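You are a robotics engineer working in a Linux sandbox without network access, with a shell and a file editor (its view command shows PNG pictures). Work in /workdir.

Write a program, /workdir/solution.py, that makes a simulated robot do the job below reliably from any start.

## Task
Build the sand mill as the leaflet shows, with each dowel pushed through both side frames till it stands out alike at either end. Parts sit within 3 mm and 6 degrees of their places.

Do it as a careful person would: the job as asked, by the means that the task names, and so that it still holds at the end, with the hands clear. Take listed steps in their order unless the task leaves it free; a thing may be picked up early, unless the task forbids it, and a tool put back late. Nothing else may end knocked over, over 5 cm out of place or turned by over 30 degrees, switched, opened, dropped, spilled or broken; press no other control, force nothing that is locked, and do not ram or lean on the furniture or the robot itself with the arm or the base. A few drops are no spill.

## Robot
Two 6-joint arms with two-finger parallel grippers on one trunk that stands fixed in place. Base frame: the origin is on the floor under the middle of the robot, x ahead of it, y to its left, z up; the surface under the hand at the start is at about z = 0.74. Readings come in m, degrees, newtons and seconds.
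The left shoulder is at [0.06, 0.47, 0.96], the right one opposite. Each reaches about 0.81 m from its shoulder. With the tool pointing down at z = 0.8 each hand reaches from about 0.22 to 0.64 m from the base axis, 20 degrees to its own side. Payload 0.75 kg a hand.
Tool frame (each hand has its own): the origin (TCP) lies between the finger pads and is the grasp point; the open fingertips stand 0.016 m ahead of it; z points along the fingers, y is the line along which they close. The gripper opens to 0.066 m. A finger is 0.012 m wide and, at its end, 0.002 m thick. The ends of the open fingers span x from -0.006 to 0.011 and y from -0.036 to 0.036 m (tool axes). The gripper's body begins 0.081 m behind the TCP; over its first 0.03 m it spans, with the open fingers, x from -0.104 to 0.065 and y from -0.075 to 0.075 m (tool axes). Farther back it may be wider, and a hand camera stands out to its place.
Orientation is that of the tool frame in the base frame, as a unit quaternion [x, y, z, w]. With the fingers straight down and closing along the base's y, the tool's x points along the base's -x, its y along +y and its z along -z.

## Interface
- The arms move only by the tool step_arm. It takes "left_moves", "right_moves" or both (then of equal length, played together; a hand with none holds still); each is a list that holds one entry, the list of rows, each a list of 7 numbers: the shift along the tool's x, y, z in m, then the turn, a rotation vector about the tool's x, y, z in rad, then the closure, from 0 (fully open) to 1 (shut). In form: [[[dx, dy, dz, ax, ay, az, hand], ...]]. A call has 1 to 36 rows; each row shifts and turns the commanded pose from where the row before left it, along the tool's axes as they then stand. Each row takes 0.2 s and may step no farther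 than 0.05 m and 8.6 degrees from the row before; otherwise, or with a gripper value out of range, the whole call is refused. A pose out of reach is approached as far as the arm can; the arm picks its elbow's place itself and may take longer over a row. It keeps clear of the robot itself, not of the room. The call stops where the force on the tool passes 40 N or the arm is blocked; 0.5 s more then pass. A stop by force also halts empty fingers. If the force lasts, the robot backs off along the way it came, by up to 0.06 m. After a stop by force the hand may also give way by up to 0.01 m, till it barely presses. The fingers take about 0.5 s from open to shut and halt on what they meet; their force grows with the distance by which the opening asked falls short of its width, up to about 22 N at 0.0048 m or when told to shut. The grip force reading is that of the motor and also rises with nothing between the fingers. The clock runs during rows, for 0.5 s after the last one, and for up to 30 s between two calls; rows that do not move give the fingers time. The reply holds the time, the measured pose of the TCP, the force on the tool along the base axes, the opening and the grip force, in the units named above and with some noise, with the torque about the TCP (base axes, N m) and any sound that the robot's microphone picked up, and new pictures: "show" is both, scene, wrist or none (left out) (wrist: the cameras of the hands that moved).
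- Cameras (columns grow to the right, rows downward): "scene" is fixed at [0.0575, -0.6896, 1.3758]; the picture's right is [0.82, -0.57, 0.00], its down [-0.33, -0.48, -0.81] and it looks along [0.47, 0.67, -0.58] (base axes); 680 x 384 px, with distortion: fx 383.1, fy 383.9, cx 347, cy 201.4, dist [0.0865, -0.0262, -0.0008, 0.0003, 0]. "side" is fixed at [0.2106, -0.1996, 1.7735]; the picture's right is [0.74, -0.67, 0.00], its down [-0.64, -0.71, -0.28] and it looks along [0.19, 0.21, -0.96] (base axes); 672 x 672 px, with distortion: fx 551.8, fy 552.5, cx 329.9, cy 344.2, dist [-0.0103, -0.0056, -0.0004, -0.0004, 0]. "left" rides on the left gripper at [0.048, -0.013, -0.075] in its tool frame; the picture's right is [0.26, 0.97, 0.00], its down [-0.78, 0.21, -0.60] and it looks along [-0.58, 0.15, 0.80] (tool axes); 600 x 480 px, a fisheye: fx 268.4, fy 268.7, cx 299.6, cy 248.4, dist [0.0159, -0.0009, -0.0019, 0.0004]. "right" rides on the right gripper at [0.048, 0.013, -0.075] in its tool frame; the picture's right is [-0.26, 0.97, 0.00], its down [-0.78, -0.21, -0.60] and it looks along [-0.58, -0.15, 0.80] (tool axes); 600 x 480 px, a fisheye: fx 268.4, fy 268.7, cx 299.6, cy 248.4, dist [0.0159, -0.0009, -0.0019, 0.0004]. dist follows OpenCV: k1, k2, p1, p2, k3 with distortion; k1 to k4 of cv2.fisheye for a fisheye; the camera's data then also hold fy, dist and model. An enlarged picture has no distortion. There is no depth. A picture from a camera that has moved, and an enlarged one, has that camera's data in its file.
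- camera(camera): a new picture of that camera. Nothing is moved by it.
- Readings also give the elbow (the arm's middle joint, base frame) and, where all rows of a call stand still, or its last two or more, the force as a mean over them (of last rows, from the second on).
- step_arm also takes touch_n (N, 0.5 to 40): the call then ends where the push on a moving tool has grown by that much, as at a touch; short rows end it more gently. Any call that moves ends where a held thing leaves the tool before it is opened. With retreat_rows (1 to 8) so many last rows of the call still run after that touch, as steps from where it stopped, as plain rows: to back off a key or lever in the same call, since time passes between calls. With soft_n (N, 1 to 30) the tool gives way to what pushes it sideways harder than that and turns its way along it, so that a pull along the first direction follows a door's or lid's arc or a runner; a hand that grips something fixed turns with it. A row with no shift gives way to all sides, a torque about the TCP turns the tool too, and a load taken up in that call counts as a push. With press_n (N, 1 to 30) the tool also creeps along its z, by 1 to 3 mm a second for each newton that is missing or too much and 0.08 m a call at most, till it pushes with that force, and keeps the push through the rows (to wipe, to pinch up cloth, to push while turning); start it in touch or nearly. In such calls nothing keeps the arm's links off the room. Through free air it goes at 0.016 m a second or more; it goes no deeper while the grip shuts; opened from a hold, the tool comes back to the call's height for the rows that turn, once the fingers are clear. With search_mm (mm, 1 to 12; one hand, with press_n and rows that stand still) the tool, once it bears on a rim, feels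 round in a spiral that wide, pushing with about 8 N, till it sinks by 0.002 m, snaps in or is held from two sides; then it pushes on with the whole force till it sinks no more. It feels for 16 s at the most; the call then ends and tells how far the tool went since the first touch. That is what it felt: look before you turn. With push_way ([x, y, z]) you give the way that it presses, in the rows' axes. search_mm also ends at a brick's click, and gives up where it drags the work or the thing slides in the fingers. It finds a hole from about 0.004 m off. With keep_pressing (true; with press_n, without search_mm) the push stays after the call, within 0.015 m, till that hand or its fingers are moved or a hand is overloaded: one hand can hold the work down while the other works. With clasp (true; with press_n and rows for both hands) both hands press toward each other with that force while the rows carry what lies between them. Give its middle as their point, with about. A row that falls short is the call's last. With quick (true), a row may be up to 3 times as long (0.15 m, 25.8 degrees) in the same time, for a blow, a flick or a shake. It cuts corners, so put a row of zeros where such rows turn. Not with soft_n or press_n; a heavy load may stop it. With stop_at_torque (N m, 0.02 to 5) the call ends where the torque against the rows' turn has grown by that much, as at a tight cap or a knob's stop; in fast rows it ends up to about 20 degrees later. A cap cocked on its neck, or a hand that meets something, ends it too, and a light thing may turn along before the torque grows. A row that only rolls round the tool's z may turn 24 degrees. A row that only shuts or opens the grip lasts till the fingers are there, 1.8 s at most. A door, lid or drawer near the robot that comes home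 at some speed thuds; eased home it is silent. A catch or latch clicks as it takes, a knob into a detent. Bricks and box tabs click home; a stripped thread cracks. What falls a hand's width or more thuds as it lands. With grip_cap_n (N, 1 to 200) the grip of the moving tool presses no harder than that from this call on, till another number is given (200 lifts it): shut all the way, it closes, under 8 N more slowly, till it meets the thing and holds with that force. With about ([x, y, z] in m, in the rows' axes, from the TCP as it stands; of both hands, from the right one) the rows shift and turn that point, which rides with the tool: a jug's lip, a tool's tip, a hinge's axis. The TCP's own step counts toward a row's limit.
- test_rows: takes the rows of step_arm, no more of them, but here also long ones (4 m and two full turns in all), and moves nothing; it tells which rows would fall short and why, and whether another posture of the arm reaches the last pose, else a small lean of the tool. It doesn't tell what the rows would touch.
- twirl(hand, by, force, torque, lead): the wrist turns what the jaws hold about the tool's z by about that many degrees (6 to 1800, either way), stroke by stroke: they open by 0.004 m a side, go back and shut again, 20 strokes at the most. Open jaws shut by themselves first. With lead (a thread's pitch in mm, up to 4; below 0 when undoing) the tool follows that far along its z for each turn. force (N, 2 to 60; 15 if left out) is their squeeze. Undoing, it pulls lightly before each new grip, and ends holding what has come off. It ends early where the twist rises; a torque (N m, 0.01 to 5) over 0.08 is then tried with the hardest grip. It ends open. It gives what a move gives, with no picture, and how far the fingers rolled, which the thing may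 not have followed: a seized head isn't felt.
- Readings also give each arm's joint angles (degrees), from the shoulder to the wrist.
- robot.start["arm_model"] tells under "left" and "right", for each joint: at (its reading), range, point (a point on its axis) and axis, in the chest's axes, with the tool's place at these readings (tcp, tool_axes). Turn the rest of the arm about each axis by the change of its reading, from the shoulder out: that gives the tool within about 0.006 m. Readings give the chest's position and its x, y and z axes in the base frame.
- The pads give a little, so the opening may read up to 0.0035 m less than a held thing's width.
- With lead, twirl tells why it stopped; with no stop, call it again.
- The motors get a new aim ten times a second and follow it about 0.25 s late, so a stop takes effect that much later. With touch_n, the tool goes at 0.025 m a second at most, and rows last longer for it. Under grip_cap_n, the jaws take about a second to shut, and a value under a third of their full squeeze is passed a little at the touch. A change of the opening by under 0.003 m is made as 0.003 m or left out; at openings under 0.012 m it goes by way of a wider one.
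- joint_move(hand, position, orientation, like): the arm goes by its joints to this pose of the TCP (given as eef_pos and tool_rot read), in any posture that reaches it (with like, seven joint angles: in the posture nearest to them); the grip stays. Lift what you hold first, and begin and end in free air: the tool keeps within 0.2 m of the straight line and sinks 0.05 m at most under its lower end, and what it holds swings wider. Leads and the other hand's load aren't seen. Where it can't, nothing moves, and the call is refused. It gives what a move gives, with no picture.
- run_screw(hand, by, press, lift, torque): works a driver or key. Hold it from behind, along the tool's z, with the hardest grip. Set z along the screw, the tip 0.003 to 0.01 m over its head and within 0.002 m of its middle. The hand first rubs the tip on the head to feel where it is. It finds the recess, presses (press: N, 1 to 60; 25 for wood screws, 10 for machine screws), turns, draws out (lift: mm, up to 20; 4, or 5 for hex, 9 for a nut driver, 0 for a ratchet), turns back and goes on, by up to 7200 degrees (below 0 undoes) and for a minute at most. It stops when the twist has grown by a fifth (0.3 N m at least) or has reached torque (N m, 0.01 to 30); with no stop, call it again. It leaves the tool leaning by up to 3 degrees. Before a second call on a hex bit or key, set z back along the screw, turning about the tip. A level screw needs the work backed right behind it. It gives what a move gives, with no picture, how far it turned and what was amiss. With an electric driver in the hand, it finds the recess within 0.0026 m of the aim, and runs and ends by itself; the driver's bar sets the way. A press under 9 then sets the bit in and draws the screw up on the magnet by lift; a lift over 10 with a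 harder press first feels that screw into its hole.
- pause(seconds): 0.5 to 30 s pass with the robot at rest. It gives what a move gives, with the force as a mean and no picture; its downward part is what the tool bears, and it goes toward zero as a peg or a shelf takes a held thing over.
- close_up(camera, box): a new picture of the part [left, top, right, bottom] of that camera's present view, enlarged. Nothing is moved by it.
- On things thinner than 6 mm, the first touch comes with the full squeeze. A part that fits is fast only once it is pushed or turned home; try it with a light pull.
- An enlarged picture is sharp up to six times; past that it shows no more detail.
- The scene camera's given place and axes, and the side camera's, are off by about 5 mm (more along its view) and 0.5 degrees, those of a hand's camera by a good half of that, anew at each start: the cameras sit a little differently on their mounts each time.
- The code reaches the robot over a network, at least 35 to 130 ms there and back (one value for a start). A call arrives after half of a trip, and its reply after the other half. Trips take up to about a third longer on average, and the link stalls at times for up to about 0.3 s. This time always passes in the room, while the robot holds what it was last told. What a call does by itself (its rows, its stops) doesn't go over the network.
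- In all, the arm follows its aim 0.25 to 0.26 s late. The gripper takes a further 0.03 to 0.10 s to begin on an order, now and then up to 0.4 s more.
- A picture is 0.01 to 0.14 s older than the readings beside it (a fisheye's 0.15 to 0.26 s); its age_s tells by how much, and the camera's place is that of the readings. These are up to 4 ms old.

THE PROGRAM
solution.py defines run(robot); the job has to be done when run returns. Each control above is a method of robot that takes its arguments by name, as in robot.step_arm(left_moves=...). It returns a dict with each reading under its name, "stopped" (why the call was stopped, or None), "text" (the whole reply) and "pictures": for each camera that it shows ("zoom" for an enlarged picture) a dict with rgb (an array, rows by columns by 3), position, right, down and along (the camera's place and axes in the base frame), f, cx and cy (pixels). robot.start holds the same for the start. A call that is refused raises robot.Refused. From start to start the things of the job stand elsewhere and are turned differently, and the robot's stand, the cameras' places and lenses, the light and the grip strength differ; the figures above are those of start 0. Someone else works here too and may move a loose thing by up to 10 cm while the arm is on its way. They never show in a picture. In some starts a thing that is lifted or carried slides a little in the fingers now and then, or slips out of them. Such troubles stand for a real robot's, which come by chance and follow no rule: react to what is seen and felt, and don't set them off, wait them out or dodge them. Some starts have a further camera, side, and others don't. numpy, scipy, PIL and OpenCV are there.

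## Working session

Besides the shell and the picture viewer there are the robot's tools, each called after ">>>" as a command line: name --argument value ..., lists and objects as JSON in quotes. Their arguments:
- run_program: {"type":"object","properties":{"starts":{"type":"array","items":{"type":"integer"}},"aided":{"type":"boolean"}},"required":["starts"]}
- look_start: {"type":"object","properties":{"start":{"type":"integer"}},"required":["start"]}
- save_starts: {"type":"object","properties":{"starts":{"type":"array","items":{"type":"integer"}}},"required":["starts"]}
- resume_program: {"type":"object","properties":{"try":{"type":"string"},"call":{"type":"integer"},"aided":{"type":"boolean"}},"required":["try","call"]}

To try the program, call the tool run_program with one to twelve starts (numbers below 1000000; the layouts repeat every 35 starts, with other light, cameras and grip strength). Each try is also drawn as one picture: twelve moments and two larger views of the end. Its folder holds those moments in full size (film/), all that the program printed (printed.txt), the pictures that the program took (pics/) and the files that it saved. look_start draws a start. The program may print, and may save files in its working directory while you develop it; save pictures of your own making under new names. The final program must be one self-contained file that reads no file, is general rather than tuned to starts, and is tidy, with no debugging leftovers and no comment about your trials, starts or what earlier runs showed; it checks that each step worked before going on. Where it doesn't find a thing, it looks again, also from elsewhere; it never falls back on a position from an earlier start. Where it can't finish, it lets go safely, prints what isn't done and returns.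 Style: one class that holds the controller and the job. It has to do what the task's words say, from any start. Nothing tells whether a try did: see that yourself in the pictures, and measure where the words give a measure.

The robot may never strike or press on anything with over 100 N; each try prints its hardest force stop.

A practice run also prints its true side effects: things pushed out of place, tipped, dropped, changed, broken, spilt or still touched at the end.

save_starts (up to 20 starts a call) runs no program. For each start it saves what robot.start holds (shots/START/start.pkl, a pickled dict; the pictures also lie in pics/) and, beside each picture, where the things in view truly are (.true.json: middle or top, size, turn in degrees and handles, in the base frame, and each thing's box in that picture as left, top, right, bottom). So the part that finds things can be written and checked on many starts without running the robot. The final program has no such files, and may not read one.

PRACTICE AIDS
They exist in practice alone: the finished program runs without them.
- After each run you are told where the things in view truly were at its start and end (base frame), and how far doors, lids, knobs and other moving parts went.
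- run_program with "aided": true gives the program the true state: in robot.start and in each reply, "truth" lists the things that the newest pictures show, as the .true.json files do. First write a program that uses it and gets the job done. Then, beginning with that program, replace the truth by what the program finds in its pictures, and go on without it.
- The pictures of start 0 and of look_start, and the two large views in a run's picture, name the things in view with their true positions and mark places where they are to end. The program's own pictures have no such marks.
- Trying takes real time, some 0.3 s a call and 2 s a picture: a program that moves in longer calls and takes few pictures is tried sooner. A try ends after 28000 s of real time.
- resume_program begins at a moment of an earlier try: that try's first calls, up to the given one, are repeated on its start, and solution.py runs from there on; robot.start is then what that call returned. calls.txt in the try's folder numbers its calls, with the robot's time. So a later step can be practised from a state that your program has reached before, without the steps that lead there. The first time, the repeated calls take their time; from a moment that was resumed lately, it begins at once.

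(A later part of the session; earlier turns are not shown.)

View /workdir/tmp/a.png

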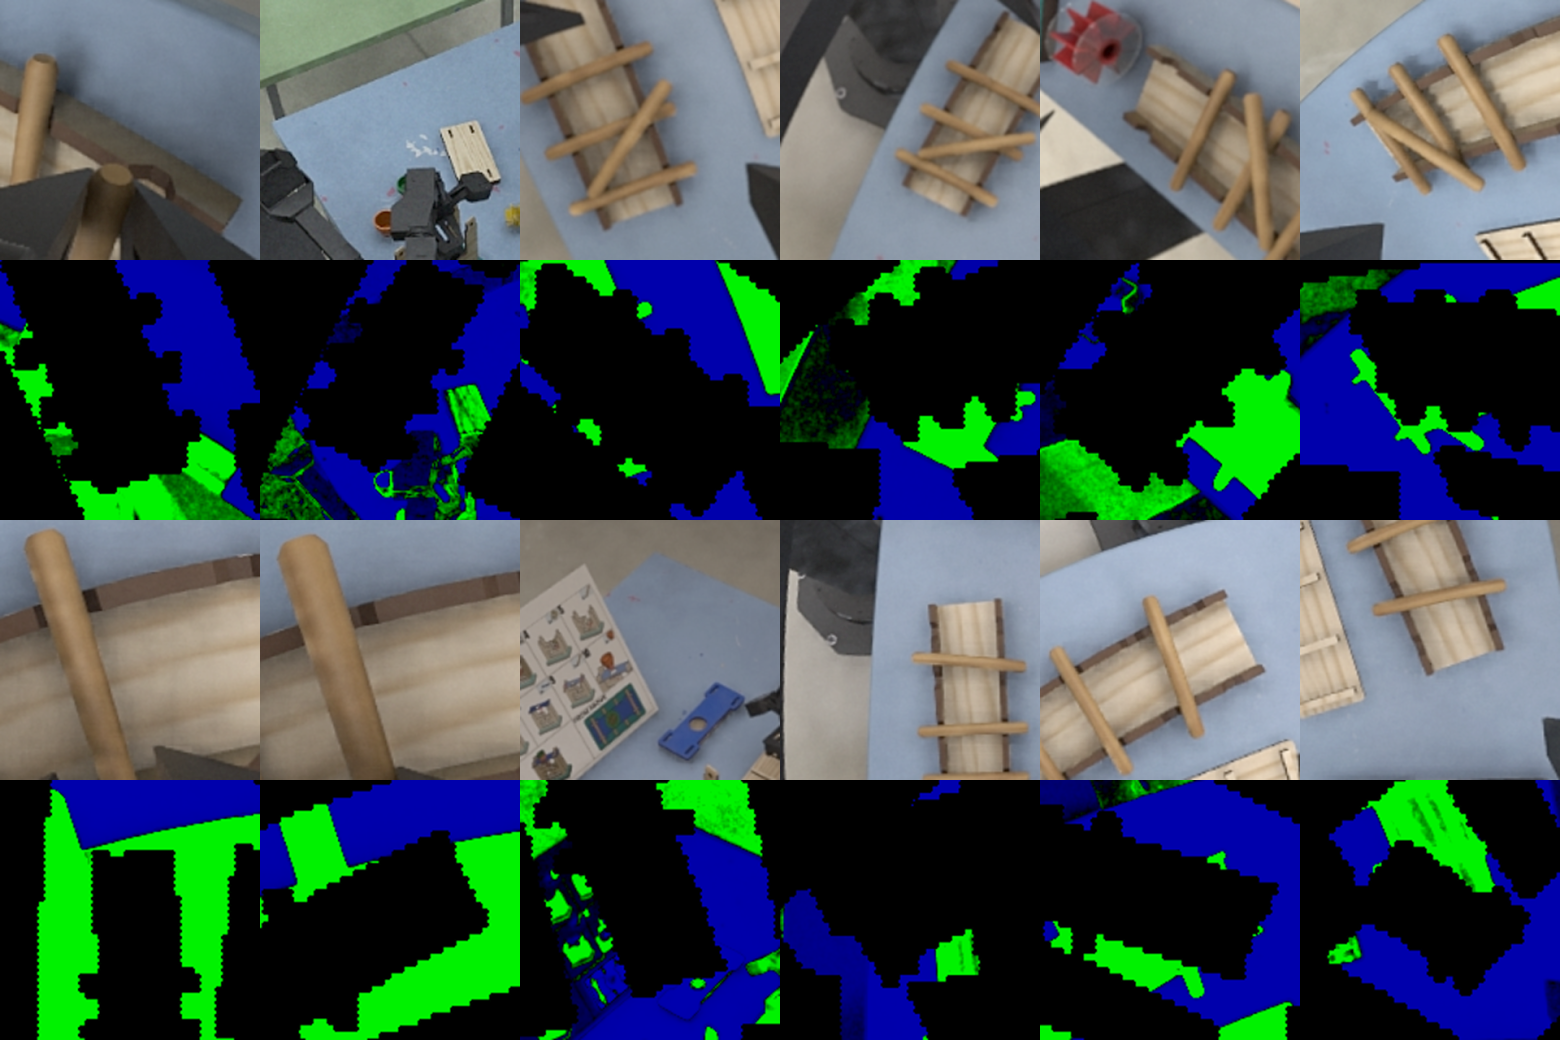

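```bash
cd /workdir && md5sum solution.py tmp/final_v1.py && wc -l src/*.py && cat src/f_sight2.py
```

```text
d55aa966edb7cc99a4785b46cd546933  solution.py
101cb0f15eca0a24aaa3a36a55a1d740  tmp/final_v1.py
    94 src/a_head.py
   222 src/b_shapes.py
   280 src/c_vision.py
   195 src/c_vision2.py
   186 src/d_arm.py
   100 src/d_holds.py
   266 src/e_core.py
   132 src/f_sight.py
   215 src/f_sight2.py
   182 src/g_plan.py
   234 src/h_handle.py
   100 src/h_site.py
   594 src/i_job.py
   156 src/k_run.py
  2956 total

    # ------------------------------------------------------------ searching

    def upright(self, T, mm, degrees):
        """A spread that is given in the room's axes, in those of a thing at that pose."""
        change = adjoint(pose(turn=T[:3, :3].T))
        return change @ spread(mm, degrees) @ change.T

    def snap(self, hand):
        """A picture, kept together with the readings that go with it."""
        picture = self.develop(hand, self.robot.camera(camera=hand)["pictures"][hand])
        return dict(picture, reply=self.reply, eye=self.place(hand + " camera"))

    def revisit(self, views):
        """Goes through earlier pictures, with the arms thought back to where they were."""
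        present = self.reply
        for view in views:
            self.take(view["reply"])
            view["eye"] = self.place(view["hand"] + " camera")
            view["tilt"] = np.sqrt(np.trace(self.doubt(view["hand"] + " camera")[3:, 3:]) / 2) / DEG + 0.5
            yield view
        self.take(present)

    def verify(self, views, kind, poses, beside, loose):
        """Fits a part's edges near each of these poses. For the best pose: the evidence, the pose, and each view's fit."""
        def fit_in(view, T):
            back, tilt, far = inv(view["eye"]), view["tilt"] + 2 * loose, 15 if kind == "leaflet" else 3
            screens = view["screens"] + [(form["solids"], back @ place, 0.3 * MM) for form, place in beside]
            return fit(view, SHAPES[kind], back @ T, self.upright(T, np.add((far, far, 2), 2 * tilt), (tilt, tilt, 5)), screens)

        tried = [(T, [fit_in(view, T) for view in views]) for T in poses]
        evidence = [sum(map(support, fits)) for _, fits in tried]
        return max(evidence), *tried[np.argmax(evidence)]

    def tint(self, views, *groups):
        """Notes in each view how much each pixel speaks for a new thing of one of these groups of materials, and for bare table."""
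        def colour(materials):
            alike = self.screens(view["hand"], view["eye"], but=self.kind) + [
                (SHAPES[kind]["solids"], inv(view["eye"]) @ self.place(name), 3 * MM) for name, kind in self.kind.items()
                if {*(WOODS if kind in LOADS else RESTING[kind][0][2])} & {*materials}]
            suited = suits(view, materials) - 0.4
            return np.where(covered(view, alike) | off_table(view, self.table), 0, np.where(taken, suited.clip(0), suited))

        for view in self.revisit(views):
            view["screens"] = self.screens(view["hand"], view["eye"])
            taken = covered(view, view["screens"])
            view["colour"] = np.max([*map(colour, groups)], 0)
            view["table"] = np.where(taken, 0, 0.4 * (suits(view, [TABLE]) - 0.6))

    def seek(self, views, kind, loose=False):
        """Searches pictures for a thing, or for a holder with its load: as it is laid out or, if loose, lying any way.
        Gives the evidence, the pose, and what verify says of each part."""
        members, best = LOADS.get(kind, [(kind, VARIANTS.get(kind, np.eye(4)[None]))]), (0, None, None)
        for rest, turn, materials in RESTING[kind][:None if loose else 1]:
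            self.tint(views, materials)
            shapes = [(SHAPES[part], rest @ poses[0]) for part, poses in LOADS.get(kind, ())] + [(SHAPES[kind], rest)]
            for merit, T in sightings(views, shapes, turn, self.table, self.obstacles(), self.dice):
                placed = [(form, T @ local) for form, local in shapes]
                checks = [self.verify(views, part, T @ rest @ poses, placed[:k] + placed[k + 1:], loose)
                          for k, (part, poses) in enumerate(members)]
                evidence = merit * sum(max(check[0], 0) for check in checks)
                say('   sighting',kind,'%.1f m%.2f'%(evidence,merit),mmdeg(T)[[0,1,5]],turn)
                if evidence > best[0]:
                    best = (evidence, T @ rest, checks)
        return best

    def seek_propped(self, views, kind, focus):
        """Like seek, for a part near the focus that has come to rest on or against something else."""
        form, boxes = SHAPES[kind], self.obstacles(more=[(UNKNOWN, np.eye(4))])
        change = adjoint(pose(form["points"].mean(0)))
        doubt = change @ spread(5, 9) @ change.T
        self.tint(views, RESTING[kind][0][2], RESTING[kind][-1][2])
        starts = [(support(fit(view, form, inv(view["eye"]) @ T, doubt, view["screens"])), T, views[k:] + views[:k])
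                  for T in glimpses(views, form, focus, boxes, self.dice) for k, view in enumerate(views)]
        best = (0, None, None)
        for _, T, order in sorted(starts, key=lambda start: -start[0])[:12]:
            T = consensus(order, form, T, doubt)
            fits = [fit(view, form, inv(view["eye"]) @ T, VIEW_ERROR, view["screens"]) for view in views]
            evidence = sum(map(support, fits))
            say('   propped',kind,'%.1f'%evidence,mmdeg(T),[f and round(float(f['share']),2) for f in fits])
            if evidence / 2 > best[0] and apply(T, form["points"])[:, 2].min() > TABLE_TOP - 6 * MM:
                best = (evidence / 2, T, [(evidence, T, fits)])
        return best

    def adopt(self, views, kind, T, checks, loose=False):
        """Takes what seek has found into the filter."""
        name, tilt = self.missing(kind)[0], 0.15 + 3 * (loose or kind in VARIANTS)
        T = T if kind in LOADS else checks[0][1]
        doubt = self.upright(T, (40, 40, 2.5 * tilt), (tilt, tilt, 20)) + spread(0, (0, 10 * (kind in WHEELS), 0))
        self.add(name, None, T, doubt, kind)
        for (part, _), (evidence, place, fits) in zip(LOADS.get(kind, [(kind, None)]), checks):
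            member = name
            if kind in LOADS:
                if evidence < 1 or not self.missing(part):
                    continue
                member = self.missing(part)[0]
                self.add(member, name, inv(T) @ place, spread((0.7, 1.5, 0.5), 0.6), part)
            order = np.argsort([-support(found) for found in fits])
            for k, view in enumerate(self.revisit([views[k] for k in order])):
                if k:
                    self.match(view, member)
                else:
                    self.absorb(member, view["hand"] + " camera", fits[order[0]])
            self.attach(member, None)
            if loose:
                self.ground(member)
            say('FOUND',member,mmdeg(self.place(member)),round(evidence,1))

    def ground(self, name, height=3):
        """Takes in that a part lies on the table, if it seems to come within so many millimetres of it."""
        points = SHAPES[self.kind[name]]["points"]
        for _ in range(3):
            heights = apply(self.place(name), points)[:, 2] - TABLE_TOP
            if heights.min() < height * MM:
                rates = adjoint(pose(-points[heights.argmin()])) @ self.rates(name)
                self.assume(self.place(name)[2:3, :3] @ rates[:3], [-heights.min()], 0.3 * MM)

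    def missing(self, *kinds):
        return [name for kind in kinds for name in NAMES.get(kind, [kind]) if name not in self.kind]

    def overview(self, hand, x, y, tilt, distance):
        tool = shift(x, y * SIDE[hand], TABLE_TOP / MM) @ pointing(0, tilt, 180) @ shift(z=-distance)
        self.step_aside(OTHER[hand])
        self.go(hand, self.joints(hand, tool))

    def survey(self):
        """Looks over the table, and again from other places while something is missing.
        The base comes first: its pictures tell how the cameras really point."""
        views, loose = [], bool(self.kind)
        self.empty_hands()
        for attempt in range(3):
            for hand in HANDS:
                for x, y, tilt, distance in OVERVIEWS:
                    if attempt:
                        self.watch(hand, np.array([x * MM, y * MM * SIDE[hand], TABLE_TOP]), [])
                    else:
                        self.overview(hand, x, y, tilt, distance)
                    views.append(self.snap(hand))
            if self.missing("base"):
                (evidence, *found), view = max(((self.seek([view], "base"), view) for view in views), key=lambda v: v[0][0])
                if evidence < EVIDENCE:
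                    continue
                self.adopt([view], "base", *found)
            for view in self.revisit(sorted(views, key=lambda view: norm((view["eye"] - self.place("base"))[:3, 3]))):
                self.match(view, "base")
            bare = sum(bare_table(view, view["eye"]) for view in self.revisit(views))
            self.table = ConvexHull(GROUND[bare > 0][:, :2]).equations
            say('TABLE',GROUND[bare>0].min(0),GROUND[bare>0].max(0))
            for kind in RESTING:
                while self.missing(kind):
                    evidence, *found = self.seek(views[-16:], kind, loose)
                    if evidence < EVIDENCE:
                        break
                    self.adopt(views[-16:], kind, *found, loose)
            if not self.missing("leaflet", *HOLDS):
                break
            loose = True
        if self.missing(*HOLDS):
            raise Failure(f"the {self.missing(*HOLDS)[0]} can't be found")
        self.surveyed = True

    def find(self, name):
        """Looks for a part that isn't where it was thought to be: around that place first, then everywhere."""
        kind, last, views = name.split()[0], self.place(name), []
        if name not in self.fitted:
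            self.kind.pop(name, None)
        focus = np.r_[last[:2, 3], TABLE_TOP]
        free = sorted((hand for hand in HANDS if not self.held(hand)), key=lambda hand: -SIDE[hand] * focus[1])
        evidence = 0
        for hand in (free * 2)[:1] * 2 + free * 2:
            if evidence < 2 * EVIDENCE and self.watch(hand, focus, []):
                views.append(self.snap(hand))
                evidence, *found = self.seek(views, kind, True) if len(views) % 2 == 0 else (0,)
        if evidence < 2 * EVIDENCE and len(views) > 2:
            evidence, *found = self.seek_propped(views, kind, focus)
        if evidence >= 2 * EVIDENCE:
            self.fitted.pop(name, None)
            self.kind.pop(name, None)
            self.adopt(views, kind, *found, True)
        if name not in self.kind:
            self.survey_anew(kind, last)
        if name == "base":
            self.orient_base(last)

    def survey_anew(self, kind, last):
        """Surveys the table for a part. The holder that it was in is looked for again too, with all its load."""
        def near(name, T):
            return name not in self.fitted and self.parent[name] is None and norm((self.place(name) - T)[:2, 3]) < 0.08

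        holders = [name for name, load in LOADS.items() if load[0][0] == kind and name in self.kind and near(name, last)]
        for holder in holders:
            self.kind = {name: other for name, other in self.kind.items()
                         if not (other in (holder, kind) and near(name, self.place(holder)))}
        try:
            self.survey()
        finally:
            self.kind.update(zip(holders, holders))

    def orient_base(self, like):
        if (inv(like) @ self.place("base"))[0, 0] < 0:
            self.turn_round("base")

    def review(self):
        """Sees from above whether the base and the parts that stand about are still where they were."""
        names = ["base", *self.standing()]
        seen = []
        for hand in HANDS:
            self.overview(hand, *OVERVIEWS[0])
            seen.append(self.look(hand, *names))
        for name, results in zip(names, zip(*seen)):
            if False in results and True not in results:
                self.find(name)

    def standing(self):
        return [name for name in ("tray", "hopper", "sieve", *WHEELS) if name in self.kind and self.parent[name] is None]
```

```bash
cd /workdir && cat src/c_vision2.py && cat dev/refind.py tmp/g4.py tmp/g2.py
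```

```text
# ---------------------------------------------------------------- finding things

def lying(materials, *ways):
    """Poses on the table, each given as height, tilt about x, and how far either way its turn about z matters."""
    return [(shift(z=height) @ about(0, tilt), turn, materials) for height, tilt, turn in ways]


# In the order in which they are searched for. The first of each thing's poses is the one that it is laid out in.
WOODS = [WOOD, BROWN, BEECH, END_GRAIN]
RESTING = {
    "base": lying([TEAL], (18, 0, 90)), "prop": lying([BLUE], (0, 0, 90)), "rack": lying(WOODS, (0, 0, 90)),
    "hopper": lying([ORANGE], (0, 0, 0), (44, 180, 0), (17, 70, 180)),
    "sieve": lying([GREEN], (0, 0, 0), (21, 180, 0), (27, 90, 180)),
    "yellow": lying([YELLOW], (28, 0, 90), (20, 90, 0)), "red": lying([RED], (28, 0, 90), (20, 90, 0)),
    "rest": lying(WOODS, (0, 0, 90)), "cradle": lying(WOODS, (0, 0, 90)),
    "leaflet": lying(list(range(1, len(COLOURS))), (10, 0, 30)),
    "tray": lying([WHITE], (0, 0, 90), (27, 180, 90), (19, 90, 180)),
    "deck": lying([BLUE], (12, 0, 180), (0, 0, 180)) + lying(WOODS, (6, 180, 180)),
    "frame": lying(WOODS, (18, 0, 180), (3, 90, 180), (3, -90, 180)),
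    "dowel": lying(WOODS, (15, 0, 90), (5, 0, 90))}
# Holders are known by what they hold: its kind and the poses that it may have there.
LOADS = {"rack": [("frame", shift(0, y, 18) @ about(2, [0, 180])) for y in (-27, 27)],
         "rest": [("dowel", shift([x], 0, 15)) for x in (-66, -22, 22, 66)],
         "prop": [("deck", shift([0], 0, 12) @ about(2, [0, 180]))]}
# What a thing's colours leave open.
VARIANTS = {"leaflet": shift(y=[-90, -60, -30, 0, 30, 60, 90]), **dict.fromkeys(WHEELS, about(1, [0, 15, 30]))}
NAMES = {"frame": ["frame 1", "frame 2"], "dowel": ["dowel 1", "dowel 2", "dowel 3", "dowel 4"]}
GROUND = np.stack(np.meshgrid(np.arange(0.1, 1.0, 0.008), np.arange(-0.8, 0.8, 0.008), TABLE_TOP, indexing="ij"), -1)[:, :, 0]
# The left hand's views of the table: x and y of the point looked at, the tool's tilt and its distance.
OVERVIEWS = ((345, 60, 5, 315), (640, 80, 36, 440), (640, 380, 36, 440), (345, 420, 5, 315))
VIEW_ERROR = spread(0.8, 0.5)


def support(found):
    """How much a fit speaks for the part being there."""
    return np.sqrt(found["count"]) * (found["share"] - 0.5) if found else 0.0


def consensus(views, form, T, doubt):
    """The pose of a shape after fitting it in view after view, each leaving less doubt for the next."""
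    for view in views * 2:
        found = fit(view, form, inv(view["eye"]) @ T, doubt + VIEW_ERROR, view["screens"])
        if support(found) > 0:
            matrix = np.linalg.solve(np.eye(6) + found["matrix"] @ VIEW_ERROR, found["matrix"])
            T, doubt = view["eye"] @ found["pose"], np.linalg.inv(np.linalg.inv(doubt) + matrix)
    return T


def look_up(picture, image, points, otherwise):
    """The image's values at points that are given in the camera's axes."""
    seen = in_view(picture, points)
    column, row = np.moveaxis(project(picture, points) * seen[..., None] + 0.5, -1, 0).astype(int)
    return np.where(seen, image[row, column], otherwise)


def suits(picture, materials):
    """An image of how well each pixel suits these materials, and no other better."""
    if "alike" not in picture:
        picture["alike"] = np.array([likeness(picture["tone"], material) for material in range(len(COLOURS))])
        picture["odds"] = picture["alike"] / COLOURS[:, 4:].prod(1)[:, None, None] ** 0.7
    lead = picture["odds"][materials].max(0) / picture["odds"].max(0)
    return np.minimum(2 * picture["alike"][materials].max(0), 1) * lead


def bare_table(picture, camera):
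    """The cells of the ground that a picture shows to be one piece of bare table."""
    bare = np.uint8(look_up(picture, suits(picture, [TABLE]), apply(inv(camera), GROUND), 0) > 0.6)
    labels = cv2.connectedComponents(cv2.morphologyEx(bare, cv2.MORPH_OPEN, np.ones((3, 3), np.uint8)))[1]
    sizes = np.bincount(labels.ravel(), minlength=2)[1:]
    return np.isin(labels, 1 + np.flatnonzero(sizes > sizes.max() / 4))


def within(hull, points, margin=0.0):
    return (points[..., :2] @ hull[:, :2].T + hull[:, 2] < -margin).all(-1)


def coarse(picture, test):
    """An image of the pixels whose rays (camera's axes) pass a test, and of their neighbours."""
    rows, columns = picture["rgb"].shape[:2]
    grid = np.stack(np.meshgrid(np.arange(2, columns, 4), np.arange(2, rows, 4)), -1)
    mask = test(rays(picture, grid).reshape(-1, 3)).reshape(grid.shape[:2])
    return cv2.resize(cv2.dilate(np.uint8(mask), np.ones((2, 2), np.uint8)), (columns, rows)) > 0


def covered(picture, bodies):
    return coarse(picture, lambda ways: hidden(2 * ways, bodies))


def at_height(eyes, ways, height):
    """Where rays come down to that height over the table."""
    return eyes + ways * ((TABLE_TOP + height - eyes[..., 2]) / np.minimum(ways[:, 2], -0.01))[:, None]


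def off_table(picture, hull):
    eye = picture["eye"]
    return coarse(picture, lambda ways: ~within(hull, at_height(eye[:3, 3], ways @ eye[:3, :3].T, 0)))


def probes(shapes, dice):
    """Points inside these shapes, and points on the table around them."""
    bodies = [apply(T, body["corners"]) for form, T in shapes for body in form["solids"]]
    areas = np.array([ConvexHull(corners).area for corners in bodies])
    inside = np.array([dice.dirichlet(np.full(len(bodies[k]), 3 / len(bodies[k]))) @ bodies[k]
                       for k in dice.choice(len(bodies), 120, p=areas / areas.sum())])
    corners = np.vstack(bodies)
    rim = corners[ConvexHull(corners[:, :2]).vertices] * [1, 1, 0]
    rim = np.vstack([rim, rim[:1]])
    lengths = np.r_[0, np.cumsum(norm(np.diff(rim, axis=0)))]
    rim = resample(rim, lengths, np.linspace(0, lengths[-1], 40, endpoint=False))
    around = rim + 0.009 * unit(np.cross(np.roll(rim, -1, 0) - np.roll(rim, 1, 0), Z))
    return inside, dice.permutation(around)


def coloured_rays(views, dice):
    """The eyes and ways of many rays, drawn from the pixels that have the colour that is searched for."""
    ways = [rays(view, np.argwhere(view["colour"] > 0.2)[:, ::-1]) @ view["eye"][:3, :3].T for view in views]
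    eyes = np.repeat([view["eye"][:3, 3] for view in views], list(map(len, ways)), 0)
    some = dice.integers(max(len(eyes), 1), size=50000 * bool(len(eyes)))
    return eyes[some], np.vstack(ways)[some]


def distinct(places, merits, apart, count):
    """The best few of these places that lie so far apart."""
    kept = []
    for k in np.argsort(-merits):
        if len(kept) < count and all(norm(places[k] - places[kept]) > apart):
            kept.append(k)
    return kept


def sightings(views, shapes, turn, hull, boxes, dice):
    """Poses on the table, with their merit: the shapes cover their colour, with table all around, and lie in no box."""
    inside, around = map(np.float32, probes(shapes, dice))

    def poses(tries):
        return pose(tries * [1, 1, 0] + TABLE_TOP * Z, spin(2, tries[..., 2]))

    def merit(tries, step):
        total, seen, world = 0, 0.5, np.float32(poses(tries))
        for view in views:
            T = np.float32(inv(view["eye"])) @ world
            colour = look_up(view, view["colour"], apply(T, inside[::step]), 0)
            total += colour.mean(-1) + look_up(view, view["table"], apply(T, around[::step]), 0).mean(-1)
            seen += (colour != 0).mean(-1)
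        return total / seen - (box_gaps(apply(world, inside[::2 * step]), boxes) < 0).mean(-1)

    eyes, ways = coloured_rays(views, dice)
    points, turns = inside[dice.integers(len(inside), size=len(eyes))], dice.uniform(-turn, turn, len(eyes)) * DEG
    tries = np.c_[(at_height(eyes, ways, points[:, 2]) - (spin(2, turns) @ points[..., None])[..., 0])[:, :2], turns]
    tries = tries[within(hull, tries)][:4000]
    if not len(tries):
        return []
    radius = norm(around - around.mean(0)).mean()
    best = tries[distinct(tries / [radius, radius, 1], merit(tries, 4), 0.7, 12)]
    for scatter in (0.25, 0.15, 0.08, 0.04, 0.02):
        tries = best[:, None] + dice.normal(0, scatter, (len(best), 50, 3)) * [radius, radius, turn > 0]
        tries[:, 0] = best
        merits = merit(tries, 1)
        best = np.take_along_axis(tries, np.argsort(-merits)[:, :4, None], 1).mean(1)
    merits = merits.max(1)
    say('   merits',np.round(np.sort(merits)[::-1],2))
    kept = distinct(best / [radius, radius, 1], merits, 0.3, 8)
    return [(merits[k], poses(best[k])) for k in kept if merits[k] > max(0.08, merits.max() / 2)]


def glimpses(views, form, focus, boxes, dice):
    """Poses near the focus, at any height and tilt, in which a shape covers its colour from all sides and lies in no box."""
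    inside = np.float32(probes([(form, np.eye(4))], dice)[0])
    centre, radius = pose(inside.mean(0)), norm(inside - inside.mean(0)).mean()
    inside = apply(inv(centre), inside)

    def merit(points):
        points = np.float32(points)
        colour = sum(look_up(view, view["colour"], apply(np.float32(inv(view["eye"])), points), 0) for view in views)
        return colour.mean(-1) / len(views) - (box_gaps(points[..., ::2, :], boxes) < -MM).mean(-1)

    eyes, ways = coloured_rays(views, dice)
    spots = at_height(eyes, ways, 0.2 * dice.random(len(eyes)) ** 1.5)
    spots = spots[norm((spots - focus)[:, :2]) < 0.2]
    if len(spots) < 10:
        return []
    spots = spots[np.argsort(-merit(spots[:, None]))[:1 + len(spots) // 10]]
    tries = pose(dice.choice(spots, 12000), Rotation.random(12000, dice).as_matrix()) @ pose(-dice.choice(inside, 12000))
    for count, scatter in ((40, 0.3), (40, 0.2), (30, 0.2), (30, 0.12), (20, 0.12), (20, 0.07), (20, 0.04), (20, 0.03)):
        merits = merit(apply(tries, inside[::2 + 2 * (len(tries) > 5000)]))
        points = apply(tries, inside)
        spreads = np.einsum("kni,knj->kij", points - tries[:, None, :3, 3], points - tries[:, None, :3, 3]).reshape(-1, 9) / len(inside)
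        best = tries[distinct(np.c_[tries[:, :3, 3] / radius, spreads / radius ** 2], merits, 0.3, count)]
        steps = dice.normal(0, scatter, (len(best), 100, 6)) * np.repeat([radius / 2, 1], 3)
        steps[:, 0] = 0
        tries = (best[:, None] @ exp(steps.reshape(-1, 6)).reshape(-1, 100, 4, 4)).reshape(-1, 4, 4)
    say('   glimpses',np.round(merit(apply(best,inside))[:8],2))
    return (best[:8, None] @ np.array([np.eye(4), *(about(axis, 180) for axis in range(3))]) @ inv(centre)).reshape(-1, 4, 4)
"""refind.py RUN:START name first_call last_call state_tag [kind override]: replays a find offline with the general search"""
import sys
exec(open('/workdir/dev/lib.py').read())
from mont import rundir
def views_of(run,a,b):
    fs=sorted((f for f in glob.glob(run+'/pics/*.png') if '/000_' not in f),key=lambda f:int(f.split('/')[-1].split('_')[0]))
    P=pickle.load(open(run+'/pics.pkl','rb'));out=[]
    for n,f in enumerate(fs,1):
        if a<=n<=b and n in P and P[n].get('model')=='fisheye':
            p=dict(P[n]);p['rgb']=cv2.imread(f)[:,:,::-1].copy();p['tone']=tones(p['rgb'])-p['table'];p['tilt']=.7;p['number']=n;out.append(p)
    return out
SandMill.revisit=lambda self,views:iter(views)
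def screens(self,hand,camera,but=()):
    back,own=inv(camera),self.local[hand+' camera']
    return [(FINGERS[s]['solids'],inv(own)@shift(y=s*33),2*MM) for s in(1,-1)]+[(SHAPES[k]['solids'],back@self.place(n),.3*MM) for n,k in self.kind.items() if n not in but and self.parent[n] not in HANDS]
SandMill.screens=screens
def show(views,kind,T,out='/workdir/tmp/a.png'):
    ims=[]
    for v in views:
        c=project(v,apply(inv(v['eye'])@T,SHAPES[kind]['points'].mean(0)));im=draw(v,[(SHAPES[kind],inv(v['eye'])@T,v['screens'])],2,False)
        x,y=np.clip(2*c-200,0,[800,560]).astype(int);ims.append(im[y:y+400,x:x+400].copy())
    mont(ims,3,out,None,.8)
if __name__=='__main__':
    run,name,a,b,tag=sys.argv[1:6];m=state(run,tag);V=views_of(rundir(run),int(a),int(b));kind=name.split()[0]
    focus=np.r_[m.place(name)[:2,3],TABLE_TOP];print(len(V),'views, focus',focus)
    m.kind.pop(name);t=time.time();e,T,checks=m.seek_propped(V,kind,focus);print(e,time.time()-t)
    if T is not None: print('middle',apply(T,SHAPES[kind]['points'].mean(0)));show(V,kind,T)
import sys
import re,os
exec(open('/workdir/dev/refind.py').read().split('if __name__')[0])
def finds(d):
    L=open(d+'/log.txt',errors='ignore').read().split('\n');p=0;cur=None;out=[]
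    for l in L:
        g=re.match(r'\[(\d+) \d+s\] +(.*)',l)
        if not g: continue
        n,t=int(g[1]),g[2]
        if t.startswith('find '): cur=dict(d=d,n=n,name=t[5:].strip(),p=p,k=0);out.append(cur)
        elif cur and t.startswith('watch'): cur['k']+=1
        elif cur and t.startswith(('survey','FOUND')): p=max(p,cur['p']+cur['k']);cur=None
        elif (h:=re.match(r'm\d+ p(\d+)',t)): p=max(p,int(h[1]))
    return out
def setup(run,n):
    d=rundir(run);c=next(c for c in finds(d) if c['n']>=n)
    tags=[int(os.path.basename(f).split('_')[1]) for f in glob.glob(d+'/state_*.pkl')];tag=max(t for t in tags if t<=c['n'])
    m=state(run,f'{tag}_');V=views_of(d,c['p']+1,c['p']+c['k']);return m,V,c['name']
if __name__=='__main__':
    m,V,name=setup(sys.argv[1],int(sys.argv[2]));focus=np.array(eval(sys.argv[3]));m.kind.pop(name,None);kind=name.split()[0]
    m.tint(V,RESTING[kind][0][2],RESTING[kind][-1][2]);ims=[];cs=[]
    for v in V:
        c=project(v,apply(inv(v['eye']),focus));x,y=np.clip(c-80,0,[440,320]).astype(int);crop=lambda im:cv2.resize(im[y:y+160,x:x+160],None,fx=2,fy=2,interpolation=cv2.INTER_CUBIC)
        ims.append(crop(v['rgb'][:,:,::-1].copy()));c=v['colour'];cs.append(crop(np.uint8(np.stack([(-c).clip(0)*400,c.clip(0)*400,0*c],-1))))
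    mont(ims+cs,len(V),'/workdir/tmp/a.png',260,.8)
import re,os
exec(open('/workdir/dev/refind.py').read().split("if __name__")[0])
say=lambda *a:None
def cases(pats):
    for d in sorted(sum((glob.glob(f'/workdir/runs/{p}_start*') for p in pats),[])):
        if not os.path.exists(d+'/pics.pkl'): continue
        L=open(d+'/log.txt',errors='ignore').read().split('\n');p=0;cur=None
        for l in L:
            g=re.match(r'\[(\d+) \d+s\] +(.*)',l)
            if not g: continue
            n,t=int(g[1]),g[2]
            if t.startswith('find '): cur=dict(d=d,n=n,name=t[5:].strip(),p=p,k=0,far=False)
            elif cur and t.startswith('watch') and not cur['far']: cur['k']+=1
            elif cur and t.startswith('survey'): cur['far']=True
            elif cur and t.startswith('FOUND') and cur['name'].split()[0] in t:
                cur['pose']=np.array(re.search(r'\[(.*)\]',t)[1].split(),float);p=max(p,cur['p']+cur['k']);yield cur;cur=None
            elif (h:=re.match(r'm\d+ p(\d+)',t)): p=max(p,int(h[1]))
if __name__=='__main__':
  part,of=int(sys.argv[1]),int(sys.argv[2])
  for i,c in enumerate(cases(sys.argv[3:])):
    if i%of!=part: continue
    d=c['d'];tags=[int(os.path.basename(f).split('_')[1]) for f in glob.glob(d+'/state_*.pkl')];tag=max(t for t in tags if t<=c['n'])
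    run=d.split('/')[-1].replace('_start',':');m=state(run,f'{tag}_');V=views_of(d,c['p']+1,c['p']+c['k']);name=c['name'];kind=name.split()[0]
    if name not in m.kind or not V: continue
    focus=np.r_[m.place(name)[:2,3],TABLE_TOP];m.kind.pop(name);t=time.time();e,T,ch=m.seek_propped(V,kind,focus)
    G=exp(c['pose']*np.r_[[MM]*3,[DEG]*3]);mid=SHAPES[kind]['points'].mean(0);ax=HOLDS[kind]['axis'] or 2
    if T is not None: T=V[int(np.argmax([support(f) for f in ch[0][2]]))]['eye']@max(ch[0][2],key=support)['pose'] if max(ch[0][2],key=support) else T
    print(run,c['n'],name,len(V),'far' if c['far'] else '','moved %.0f'%(norm((apply(G,mid)-focus)[:2])/MM),'ev %.1f'%e,T is not None and 'off %.0f mm axis %.0f'%(norm(apply(T,mid)-apply(G,mid))/MM,np.degrees(np.arccos(np.clip(T[:3,ax]@G[:3,ax],-1,1)))),'%.0fs'%(time.time()-t),flush=True)
```

```bash
cd /workdir && cp tmp/final_v1.py solution.py && cat src/i_job.py | sed -n 1,330p
```

```text
    # ------------------------------------------------------------ the job

    def across_frames(self, x, z):
        """The pose midway between the frames at a place of their outline, its y leading through both."""
        a, b = (apply(self.place(name), np.array([x, 0, z]) * MM) for name in self.frames)
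        base = self.place("base")[:3, :3]
        y = unit(a - b) * np.sign((a - b) @ base[:, 1])
        ahead = unit(np.cross(y, base[:, 2]))
        return pose((a + b) / 2, np.column_stack([ahead, y, np.cross(ahead, y)]))

    def turn_costs(self, hand, goal, away):
        """The turns that leave the held part as it is, and how hard it is to set it in each."""
        name = self.held(hand)
        turns, short = symmetries(self.kind[name], 5), shift(y=-SHORT * (name in self.dowels))
        tools = self.bring(hand, goal @ turns @ short)
        cost = self.efforts(hand, tools, self.opening[hand] + 1, self.scatter(hand, tools), self.obstacles(but=[name]), away)
        if np.isinf(cost.min()):
            self.hold[hand] = None
            raise Setback(f"the {name} lies badly in the fingers")
        order = np.argsort(cost)[:np.isfinite(cost).sum()]
        return turns[order], cost[order]

    def offset(self, name, goal, way):
        """How far the part's leading end is beside its line into the goal, and how far it has to go."""
        points = SHAPES[self.kind[name]]["points"]
        ahead = points @ goal[:3, :3].T @ way
        points = points[ahead > ahead.max() - 13 * MM]
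        rest = apply(goal, points) - apply(self.place(name), points)
        return norm(rest - np.outer(rest @ way, way)).max() / MM, (rest @ way).max() / MM

    def bring(self, hand, goal):
        """The pose of the tool at which the held part is at the goal."""
        return goal @ inv(self.local[self.held(hand)])

    def jostled(self, mm=0.7, lean=0.3):
        """Allows for the mill having given way to a touch: it slides, and its frames lean in their slots."""
        self.loosen("base", spread((mm, mm, 0.05), (0.03, 0.03, 0.4 * mm)))
        together, coupled = np.zeros(len(self.cover)), self.parent["deck"] == "base"
        for name in self.kind:
            if self.parent[name] == "base" and name != "tray":
                slide = adjoint(inv(self.local[name])) @ np.r_[-Y * self.local[name][2, 3] * DEG, 0, 0, 0]
                together[self.block[name]] = own = (LEANING if name in self.frames else slide) * lean
                self.loosen(name, spread(0.1, 0.05) * (name not in self.frames) + np.outer(own, own) * (0.02 if coupled else 0.5))
        self.cover += np.outer(together, together)

    def line_up(self, hand, goal, way, distance, mates, mouth=None):
        """Brings the held part in line with the goal, that many millimetres before it, as both cameras see it."""
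        name = self.held(hand)
        for _ in range(4):
            self.line(hand, self.bring(hand, pose(-distance * MM * way) @ goal()), 0.3)
            self.loosen(name, self.slip(name, 0.5, 1))
            before = self.offset(name, goal(), way)[0]
            mate, *_, part = zip(*(self.look(eye, *mates, name, at=mouth) for eye in (OTHER[hand], hand)))
            if not any(part):
                raise Setback(f"the {name} has slipped", name)
            if False in mate and not any(mate):
                raise Setback(f"the {mates[0]} isn't where it was", mates[0])
            say('   lined up',before,self.offset(name, goal(), way))
            if self.offset(name, goal(), way)[0] < 1.5:
                return

    def advance(self, hand, goal, depth, way=-Z):
        """Moves the held part that way to the goal; False if it is stopped. Around the mouth, which lies so many
        millimetres before the goal, it goes in small steps, and it enters only in line."""
        name, stalls, waits = self.held(hand), 0, 0
        aside, left = self.offset(name, goal(), way)
        least = left
        while left > 1.2 and stalls < 3:
            wait = depth - 1 < left < depth + 6 and aside > 1.0 and waits < 6
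            step = max(0, left - 14, min(left - 3, depth + 3) if left > depth - 4 else 0)
            to_go = max(left, depth + 2) if wait else step - 2 * stalls
            self.line(hand, self.bring(hand, pose(-to_go * MM * way) @ goal()), 0.12, to_go > depth - 2 and not stalls)
            aside, left = self.offset(name, goal(), way)
            waits, stalls, least = waits + wait, 0 if wait or least - left > 1 else stalls + 1, min(least, left)
            say('   advance %.1f -> %.1f aside %.1f'%(to_go,left,aside),self.reply[hand+'_ft_force'])
        return left < 3

    def mill(self):
        """The parts that a dowel is measured against."""
        return ["base", *(name for name in (*self.frames, "deck") if name in self.fitted)]

    def aligned(self, name, goal):
        """The goal for a round part, turned about its axis as the part is."""
        return goal @ nearest(symmetries(self.kind[name], 1), inv(goal) @ self.place(name))

    def to_go(self, dowel):
        """How many millimetres a dowel that has entered its hole is short of its place."""
        return -(inv(self.fitted[dowel]()) @ self.place(dowel))[1, 3] / MM

    def thread(self, dowel):
        """Takes in that a dowel's axis leads through the holes that it has passed."""
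        for y in (-25, 25):
            hole = (inv(self.place(dowel)) @ self.fitted[dowel]() @ shift(y=y))[:3, 3]
            if abs(hole[1]) < 45 * MM:
                self.assume((adjoint(pose(-hole)) @ self.rates(dowel, "base"))[[0, 2]], hole[::2], 0.3 * MM)

    def track(self, hand):
        """Measures the held dowel and the mill, either of which may have given way."""
        name = self.held(hand)
        self.jostled(0.7, 1.2)
        self.loosen(name, self.slip(name, 0.5, 2))
        for eye in (OTHER[hand], hand):
            self.look(eye, *self.mill(), name)

    def leading(self, hand, goal):
        """The tool's pose in the goal's axes at which the held dowel lies there."""
        return inv(goal) @ self.bring(hand, self.aligned(self.held(hand), goal))

    def twist(self, hand, goal, lead, step):
        """Turns the held dowel to and fro about its axis while the hand goes on by so many millimetres.
        Pushed without turning, a dowel wedges itself in its hole."""
        share, boxes = np.linspace(0, 1, 13)[1:], self.obstacles(hand, [*self.frames, *WHEELS])
        along = (inv(goal) @ self.place(hand) @ inv(lead))[1, 3] / MM + step * (0.3 + 0.7 * share)
        for swing in SWINGS:
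            tools = goal @ shift(y=along) @ about(1, swing * np.sin(2 * np.pi * share)) @ lead
            q = self.joints(hand, tools)
            if np.isfinite(strain(q)).all() and np.abs(np.diff(q, axis=0)).max() < 10 * DEG:
                gaps = self.gaps(hand, q, boxes, self.opening[hand])
                if gaps.min() > min(4 * MM, gaps[-1] - 2 * MM):
                    break
        say('   twist',swing,'%.1f'%step)
        self.play(hand, tools, np.sign(step) * goal[:3, 1])

    def course(self, goal, slope):
        """The line along which a dowel is led to its goal: a little high, since the frames lift easily, and downhill
        by so many degrees, since a frame that leans with the push then clamps it less."""
        hole, turn = apply(goal, -25 * MM * Y), exp(np.r_[0, 0, 0, slope * DEG * np.cross(Z, goal[:3, 1])])
        return pose(hole + (0.3 + 0.35 * abs(slope)) * MM * Z) @ turn @ pose(-hole) @ goal

    def enter(self, hand, goal, slope=0):
        """Brings the held dowel's tip into the hole of the nearer frame."""
        name, way = self.held(hand), goal()[:3, 1]

        def course():
            return self.course(goal(), slope)

        for _ in range(5):
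            self.adrift.add(hand)
            self.surplus.clear()
            self.line_up(hand, course, way, 81, self.mill(), apply(goal(), -0.028 * Y))
            self.advance(hand, lambda: course() @ shift(y=-75.5), 0.5, way)
            self.twist(hand, course(), self.leading(hand, course()), self.offset(name, course(), way)[1] - 71)
            self.track(hand)
            aside, left = self.offset(name, goal(), way)
            say('   ENTERED',aside,left,np.round([self.lean(f) for f in self.frames],1),mmdeg(self.place('base'))[[0,1,5]])
            if aside < 2.5 and left < 73.5:
                self.fitted[name] = goal
                return
        raise Setback(f"the {name} doesn't find its hole")

    def centre(self, hand, goal, slope):
        """Holds a wheel on its dowel's course, its hub close behind the nearer frame: leaning with the push, that
        frame would clamp the dowel."""
        wheel, way = self.held(hand), goal()[:3, 1]
        self.loosen(wheel, self.slip(wheel, 0.2, 1))
        self.look(hand, *self.mill(), wheel)
        along = (self.place("base") - goal())[:3, 3] @ way - HUB_REACH * MM
        place = pose(along * way + 0.2 * MM * Z) @ self.aligned(wheel, self.course(goal(), slope))
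        for tolerance in np.arange(0.6, 1.2, 0.05):
            off = np.abs((place - self.place(wheel))[:3, 3] @ self.place("base")[:3, :3] * [1, 0.7, 1]).max()
            if off < tolerance * MM and self.resting[hand] is not None:
                break
            self.line(hand, self.bring(hand, place), 0.12, wheel not in self.fitted, True)
        post = inv(self.place("base")) @ pose((place - self.place(wheel))[:3, 3]) @ self.place(hand)
        say('   centred',round(tolerance,2),mmdeg(inv(self.place("base"))@self.place(wheel)@inv(place)@pose(place[:3,3],self.place("base")[:3,:3]))[3:],(self.place(wheel)-place)[:3,3]@self.place("base")[:3,:3]/MM)
        return post

    def depth(self, dowel, frame):
        """How many millimetres a dowel's tip has come into the nearer (0) or the farther (1) frame."""
        goal = self.fitted[dowel]()
        middles = sorted((inv(goal) @ self.place(name) @ shift(z=(inv(self.place(name)) @ goal)[2, 3] / MM))[1, 3] for name in self.frames)
        return 51 - self.to_go(dowel) - middles[frame] / MM

    def feed(self, hand, left, enough, slope=0):
        """Twists the held dowel on, or back, for as many millimetres as are left; False if it doesn't get there.
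        Where it lags, it backs off before it can drag the mill along, and the hands aim anew."""
        name, other, origin = self.held(hand), OTHER[hand], self.place("base")
        goal, wheel = self.fitted[name], self.held(other)
        lead, least, stalls, lags = self.leading(hand, goal()), abs(left()), 0, 0
        while stalls < 15 and norm((self.place("base") - origin)[:3, 3]) < 45 * MM:
            if lags == 3:
                self.surplus.clear()
                self.twist(hand, self.course(goal(), slope), lead, -3 * np.sign(left()))
                self.surplus.clear()
                if wheel:
                    del self.firm[other]
                self.adrift.update({*HANDS} - {*self.firm})
                self.track(hand)
                lead, lags = self.leading(hand, goal()), 0
            if wheel and other not in self.firm:
                self.stand_firm(other, self.centre(other, goal, slope))
            before, step = left(), np.sign(left()) * min(1.15 * abs(left()), 3 if lags else 4.5)
            self.twist(hand, self.course(goal(), slope), lead, step)
            self.track(hand)
            fed(self,hand,stalls,lags,left())
            if wheel and (inv(self.place(name)) @ self.place(wheel))[1, 3] < 63 * MM:
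                self.fitted[wheel] = goal
            if abs(left()) < enough + 0.3 * min(stalls, 3):
                return True
            lags = lags + 1 if (before - left()) * step < 0.45 * step ** 2 else 0
            stalls, least = (0, abs(left())) if abs(left()) < least - 1.5 else (stalls + 1, least)
        return False

    def pull_out(self, hand):
        """Twists the held dowel back out of the nearer frame."""
        name = self.held(hand)
        self.surplus.clear()
        self.feed(hand, lambda: -6 - self.depth(name, 0), 2.5, SLOPE_OUT)
        if self.depth(name, 0) < 0:
            del self.fitted[name]
            self.fitted.pop(self.held(OTHER[hand]), None)

    def seat(self, name, target, depth, mates, parent, force=4):
        """Sets a part straight down into its place, which it enters by that many millimetres."""
        away = (depth + 20) * MM * Z
        self.empty_hands(but=name)
        hand = self.fetch(name, self.worth(name, target()[None], away))
        turn = self.turn_costs(hand, target(), away)[0][0]
        tools = self.bring(hand, shift(z=[0, depth + 20]) @ target() @ turn)
        self.clear_for(hand, tools, None)
        self.go(hand, self.joints(hand, tools[1]))
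        self.check_hold(hand)
        self.watch(OTHER[hand], apply(target(), SHAPES[self.kind[name]]["points"].mean(0) / 2), [name, *mates],
                   hand_shapes(hand, tools[0], self.opening[hand] + SLACK))
        if self.look(OTHER[hand], *mates, name, close=True)[0] is False:
            raise Setback(f"the {mates[0]} isn't where it was", mates[0])
        for _ in range(3):
            self.line_up(hand, lambda: target() @ turn, -Z, depth + 6, mates)
            if self.advance(hand, lambda: target() @ turn, depth):
                self.press(hand, -force * Z)
            self.jostled()
            self.loosen(name, self.slip(name, 2, 1.5))
            for eye in (hand, OTHER[hand]):
                self.look(eye, *mates, name)
            if self.offset(name, target() @ turn, -Z)[1] < 3:
                break
            self.line(hand, shift(z=8) @ self.place(hand), 0.15, False)
        else:
            self.hold[hand] = None
            raise Setback(f"the {name} didn't go in")
        self.let_go(hand, parent, steady=target() @ turn if name in self.frames else None)
        self.fitted[name] = target
        self.jostled(0.7, 1.5)
        self.look(OTHER[hand], *mates, name, close=True)
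        self.check_seat(name)
        if name in self.frames:
            lean = exp(-self.lean(name) * LEANING)
            self.add(name, "base", inv(self.place("base")) @ target() @ lean, spread(0.15, 0.08) + np.outer(LEANING, LEANING))
        self.settle()

    def check_seat(self, *names):
        """Makes sure that these parts sit in their places; one that doesn't seem to is measured again from close by."""
        def amiss():
            off = inv(self.fitted[name]()) @ self.place(name)
            return norm(off[:3, 3]) > 2.8 * MM or off[2, 2] < np.cos(5 * DEG)

        self.examine(*names)
        for name in names:
            if amiss():
                self.loosen(name, self.jolt(name))
                self.inspect(name)
            if amiss():
                del self.fitted[name]
                raise Setback(f"the {name} doesn't sit in its place")

    def first_hold(self, name, target, away, hands):
        value = self.worth(name, target @ shift(y=[-SHORT, SHORT] if name in self.dowels else [0]), away, hands)
        return {hand: np.where(np.arange(len(value[hand])) == 0, value[hand], np.inf) for hand in HANDS}

    def take_up(self, dowel, wheel, target):
        """Gets a dowel ready beside the mill, and then a wheel into the other hand."""
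        holder, pusher, along = self.holder, OTHER[self.holder], 0.1 * target()[:3, 1]
        self.empty_hands(but=dowel)
        if self.parent[dowel] not in HANDS:
            self.review()
        self.clear_site()
        if not self.at_hand(wheel, holder):
            self.put_aside(wheel, holder)
        self.fetch(dowel, self.first_hold(dowel, target(), along, [pusher]))
        roll = self.turn_costs(pusher, target(), along)[0][0]
        self.go(pusher, self.joints(pusher, self.bring(pusher, target() @ roll @ shift(y=-110))))
        self.check_hold(pusher)
        self.fetch(wheel, self.first_hold(wheel, target(), 0.06 * Z, [holder]))
        if not self.held(pusher):
            raise Setback(f"the {wheel} wheel is hard to get at")

    def pair(self, target):
        """The turns for the held wheel and the held dowel at which the two hands have the most room."""
        holder, pusher = self.holder, OTHER[self.holder]
        rolls, roll_costs = self.turn_costs(pusher, target, 0.1 * target[:3, 1])
        pushing = self.joints(pusher, self.bring(pusher, target @ rolls @ shift(y=-20)))
        roll_costs = roll_costs + 0.3 * np.abs(pushing - self.q[pusher]).max(1)
        best = (np.inf,)
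        for turn, cost in zip(*self.turn_costs(holder, target, 0.06 * Z)):
            shapes = [s for tool in self.bring(holder, shift(z=[0, 40]) @ target @ turn) for s in hand_shapes(holder, tool, 52)]
            total = cost + roll_costs + 3 * np.maximum(1 - self.gaps(pusher, pushing, boxes_of(shapes), 11) / 0.04, 0) ** 2
            if total.min() < best[0]:
                best = (total.min(), turn, rolls[total.argmin()])
        return best[1:]

    def axle(self, dowel, hole, wheel):
        """Holds a wheel between the frames and pushes a dowel through all three."""
        def target():
            return self.across_frames(*HOLES[hole])

        holder, pusher = self.holder, OTHER[self.holder]
        if (self.held(holder), self.hold.get(holder), self.held(pusher), self.hold.get(pusher)) != (wheel, 0, dowel, 0):
            self.take_up(dowel, wheel, target)
        turn, roll = self.pair(target())
        way = (target() @ roll)[:3, 1]

        def goal():
            return target() @ roll

        def waiting():
            return pose(-MM * way) @ target() @ turn

        self.go(pusher, self.joints(pusher, self.bring(pusher, goal() @ shift(y=-110))))
        self.check_hold(pusher)
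        self.go(holder, self.joints(holder, self.bring(holder, self.across_frames(0, 165) @ turn)))
        self.check_hold(holder)
        self.go(pusher, self.joints(pusher, self.bring(pusher, goal() @ shift(y=-110))), False)
        self.look(holder, *self.mill())
        if abs(self.worst_lean()) > 2:
            raise Setback("the frames lean")
        self.line_up(holder, waiting, -Z, 62, self.mill())
        self.advance(holder, lambda: shift(z=26) @ waiting(), 14)
        self.line(pusher, self.bring(pusher, goal() @ shift(y=-88)), 0.3)
        self.loosen(wheel, self.slip(wheel, 1, 2))
```

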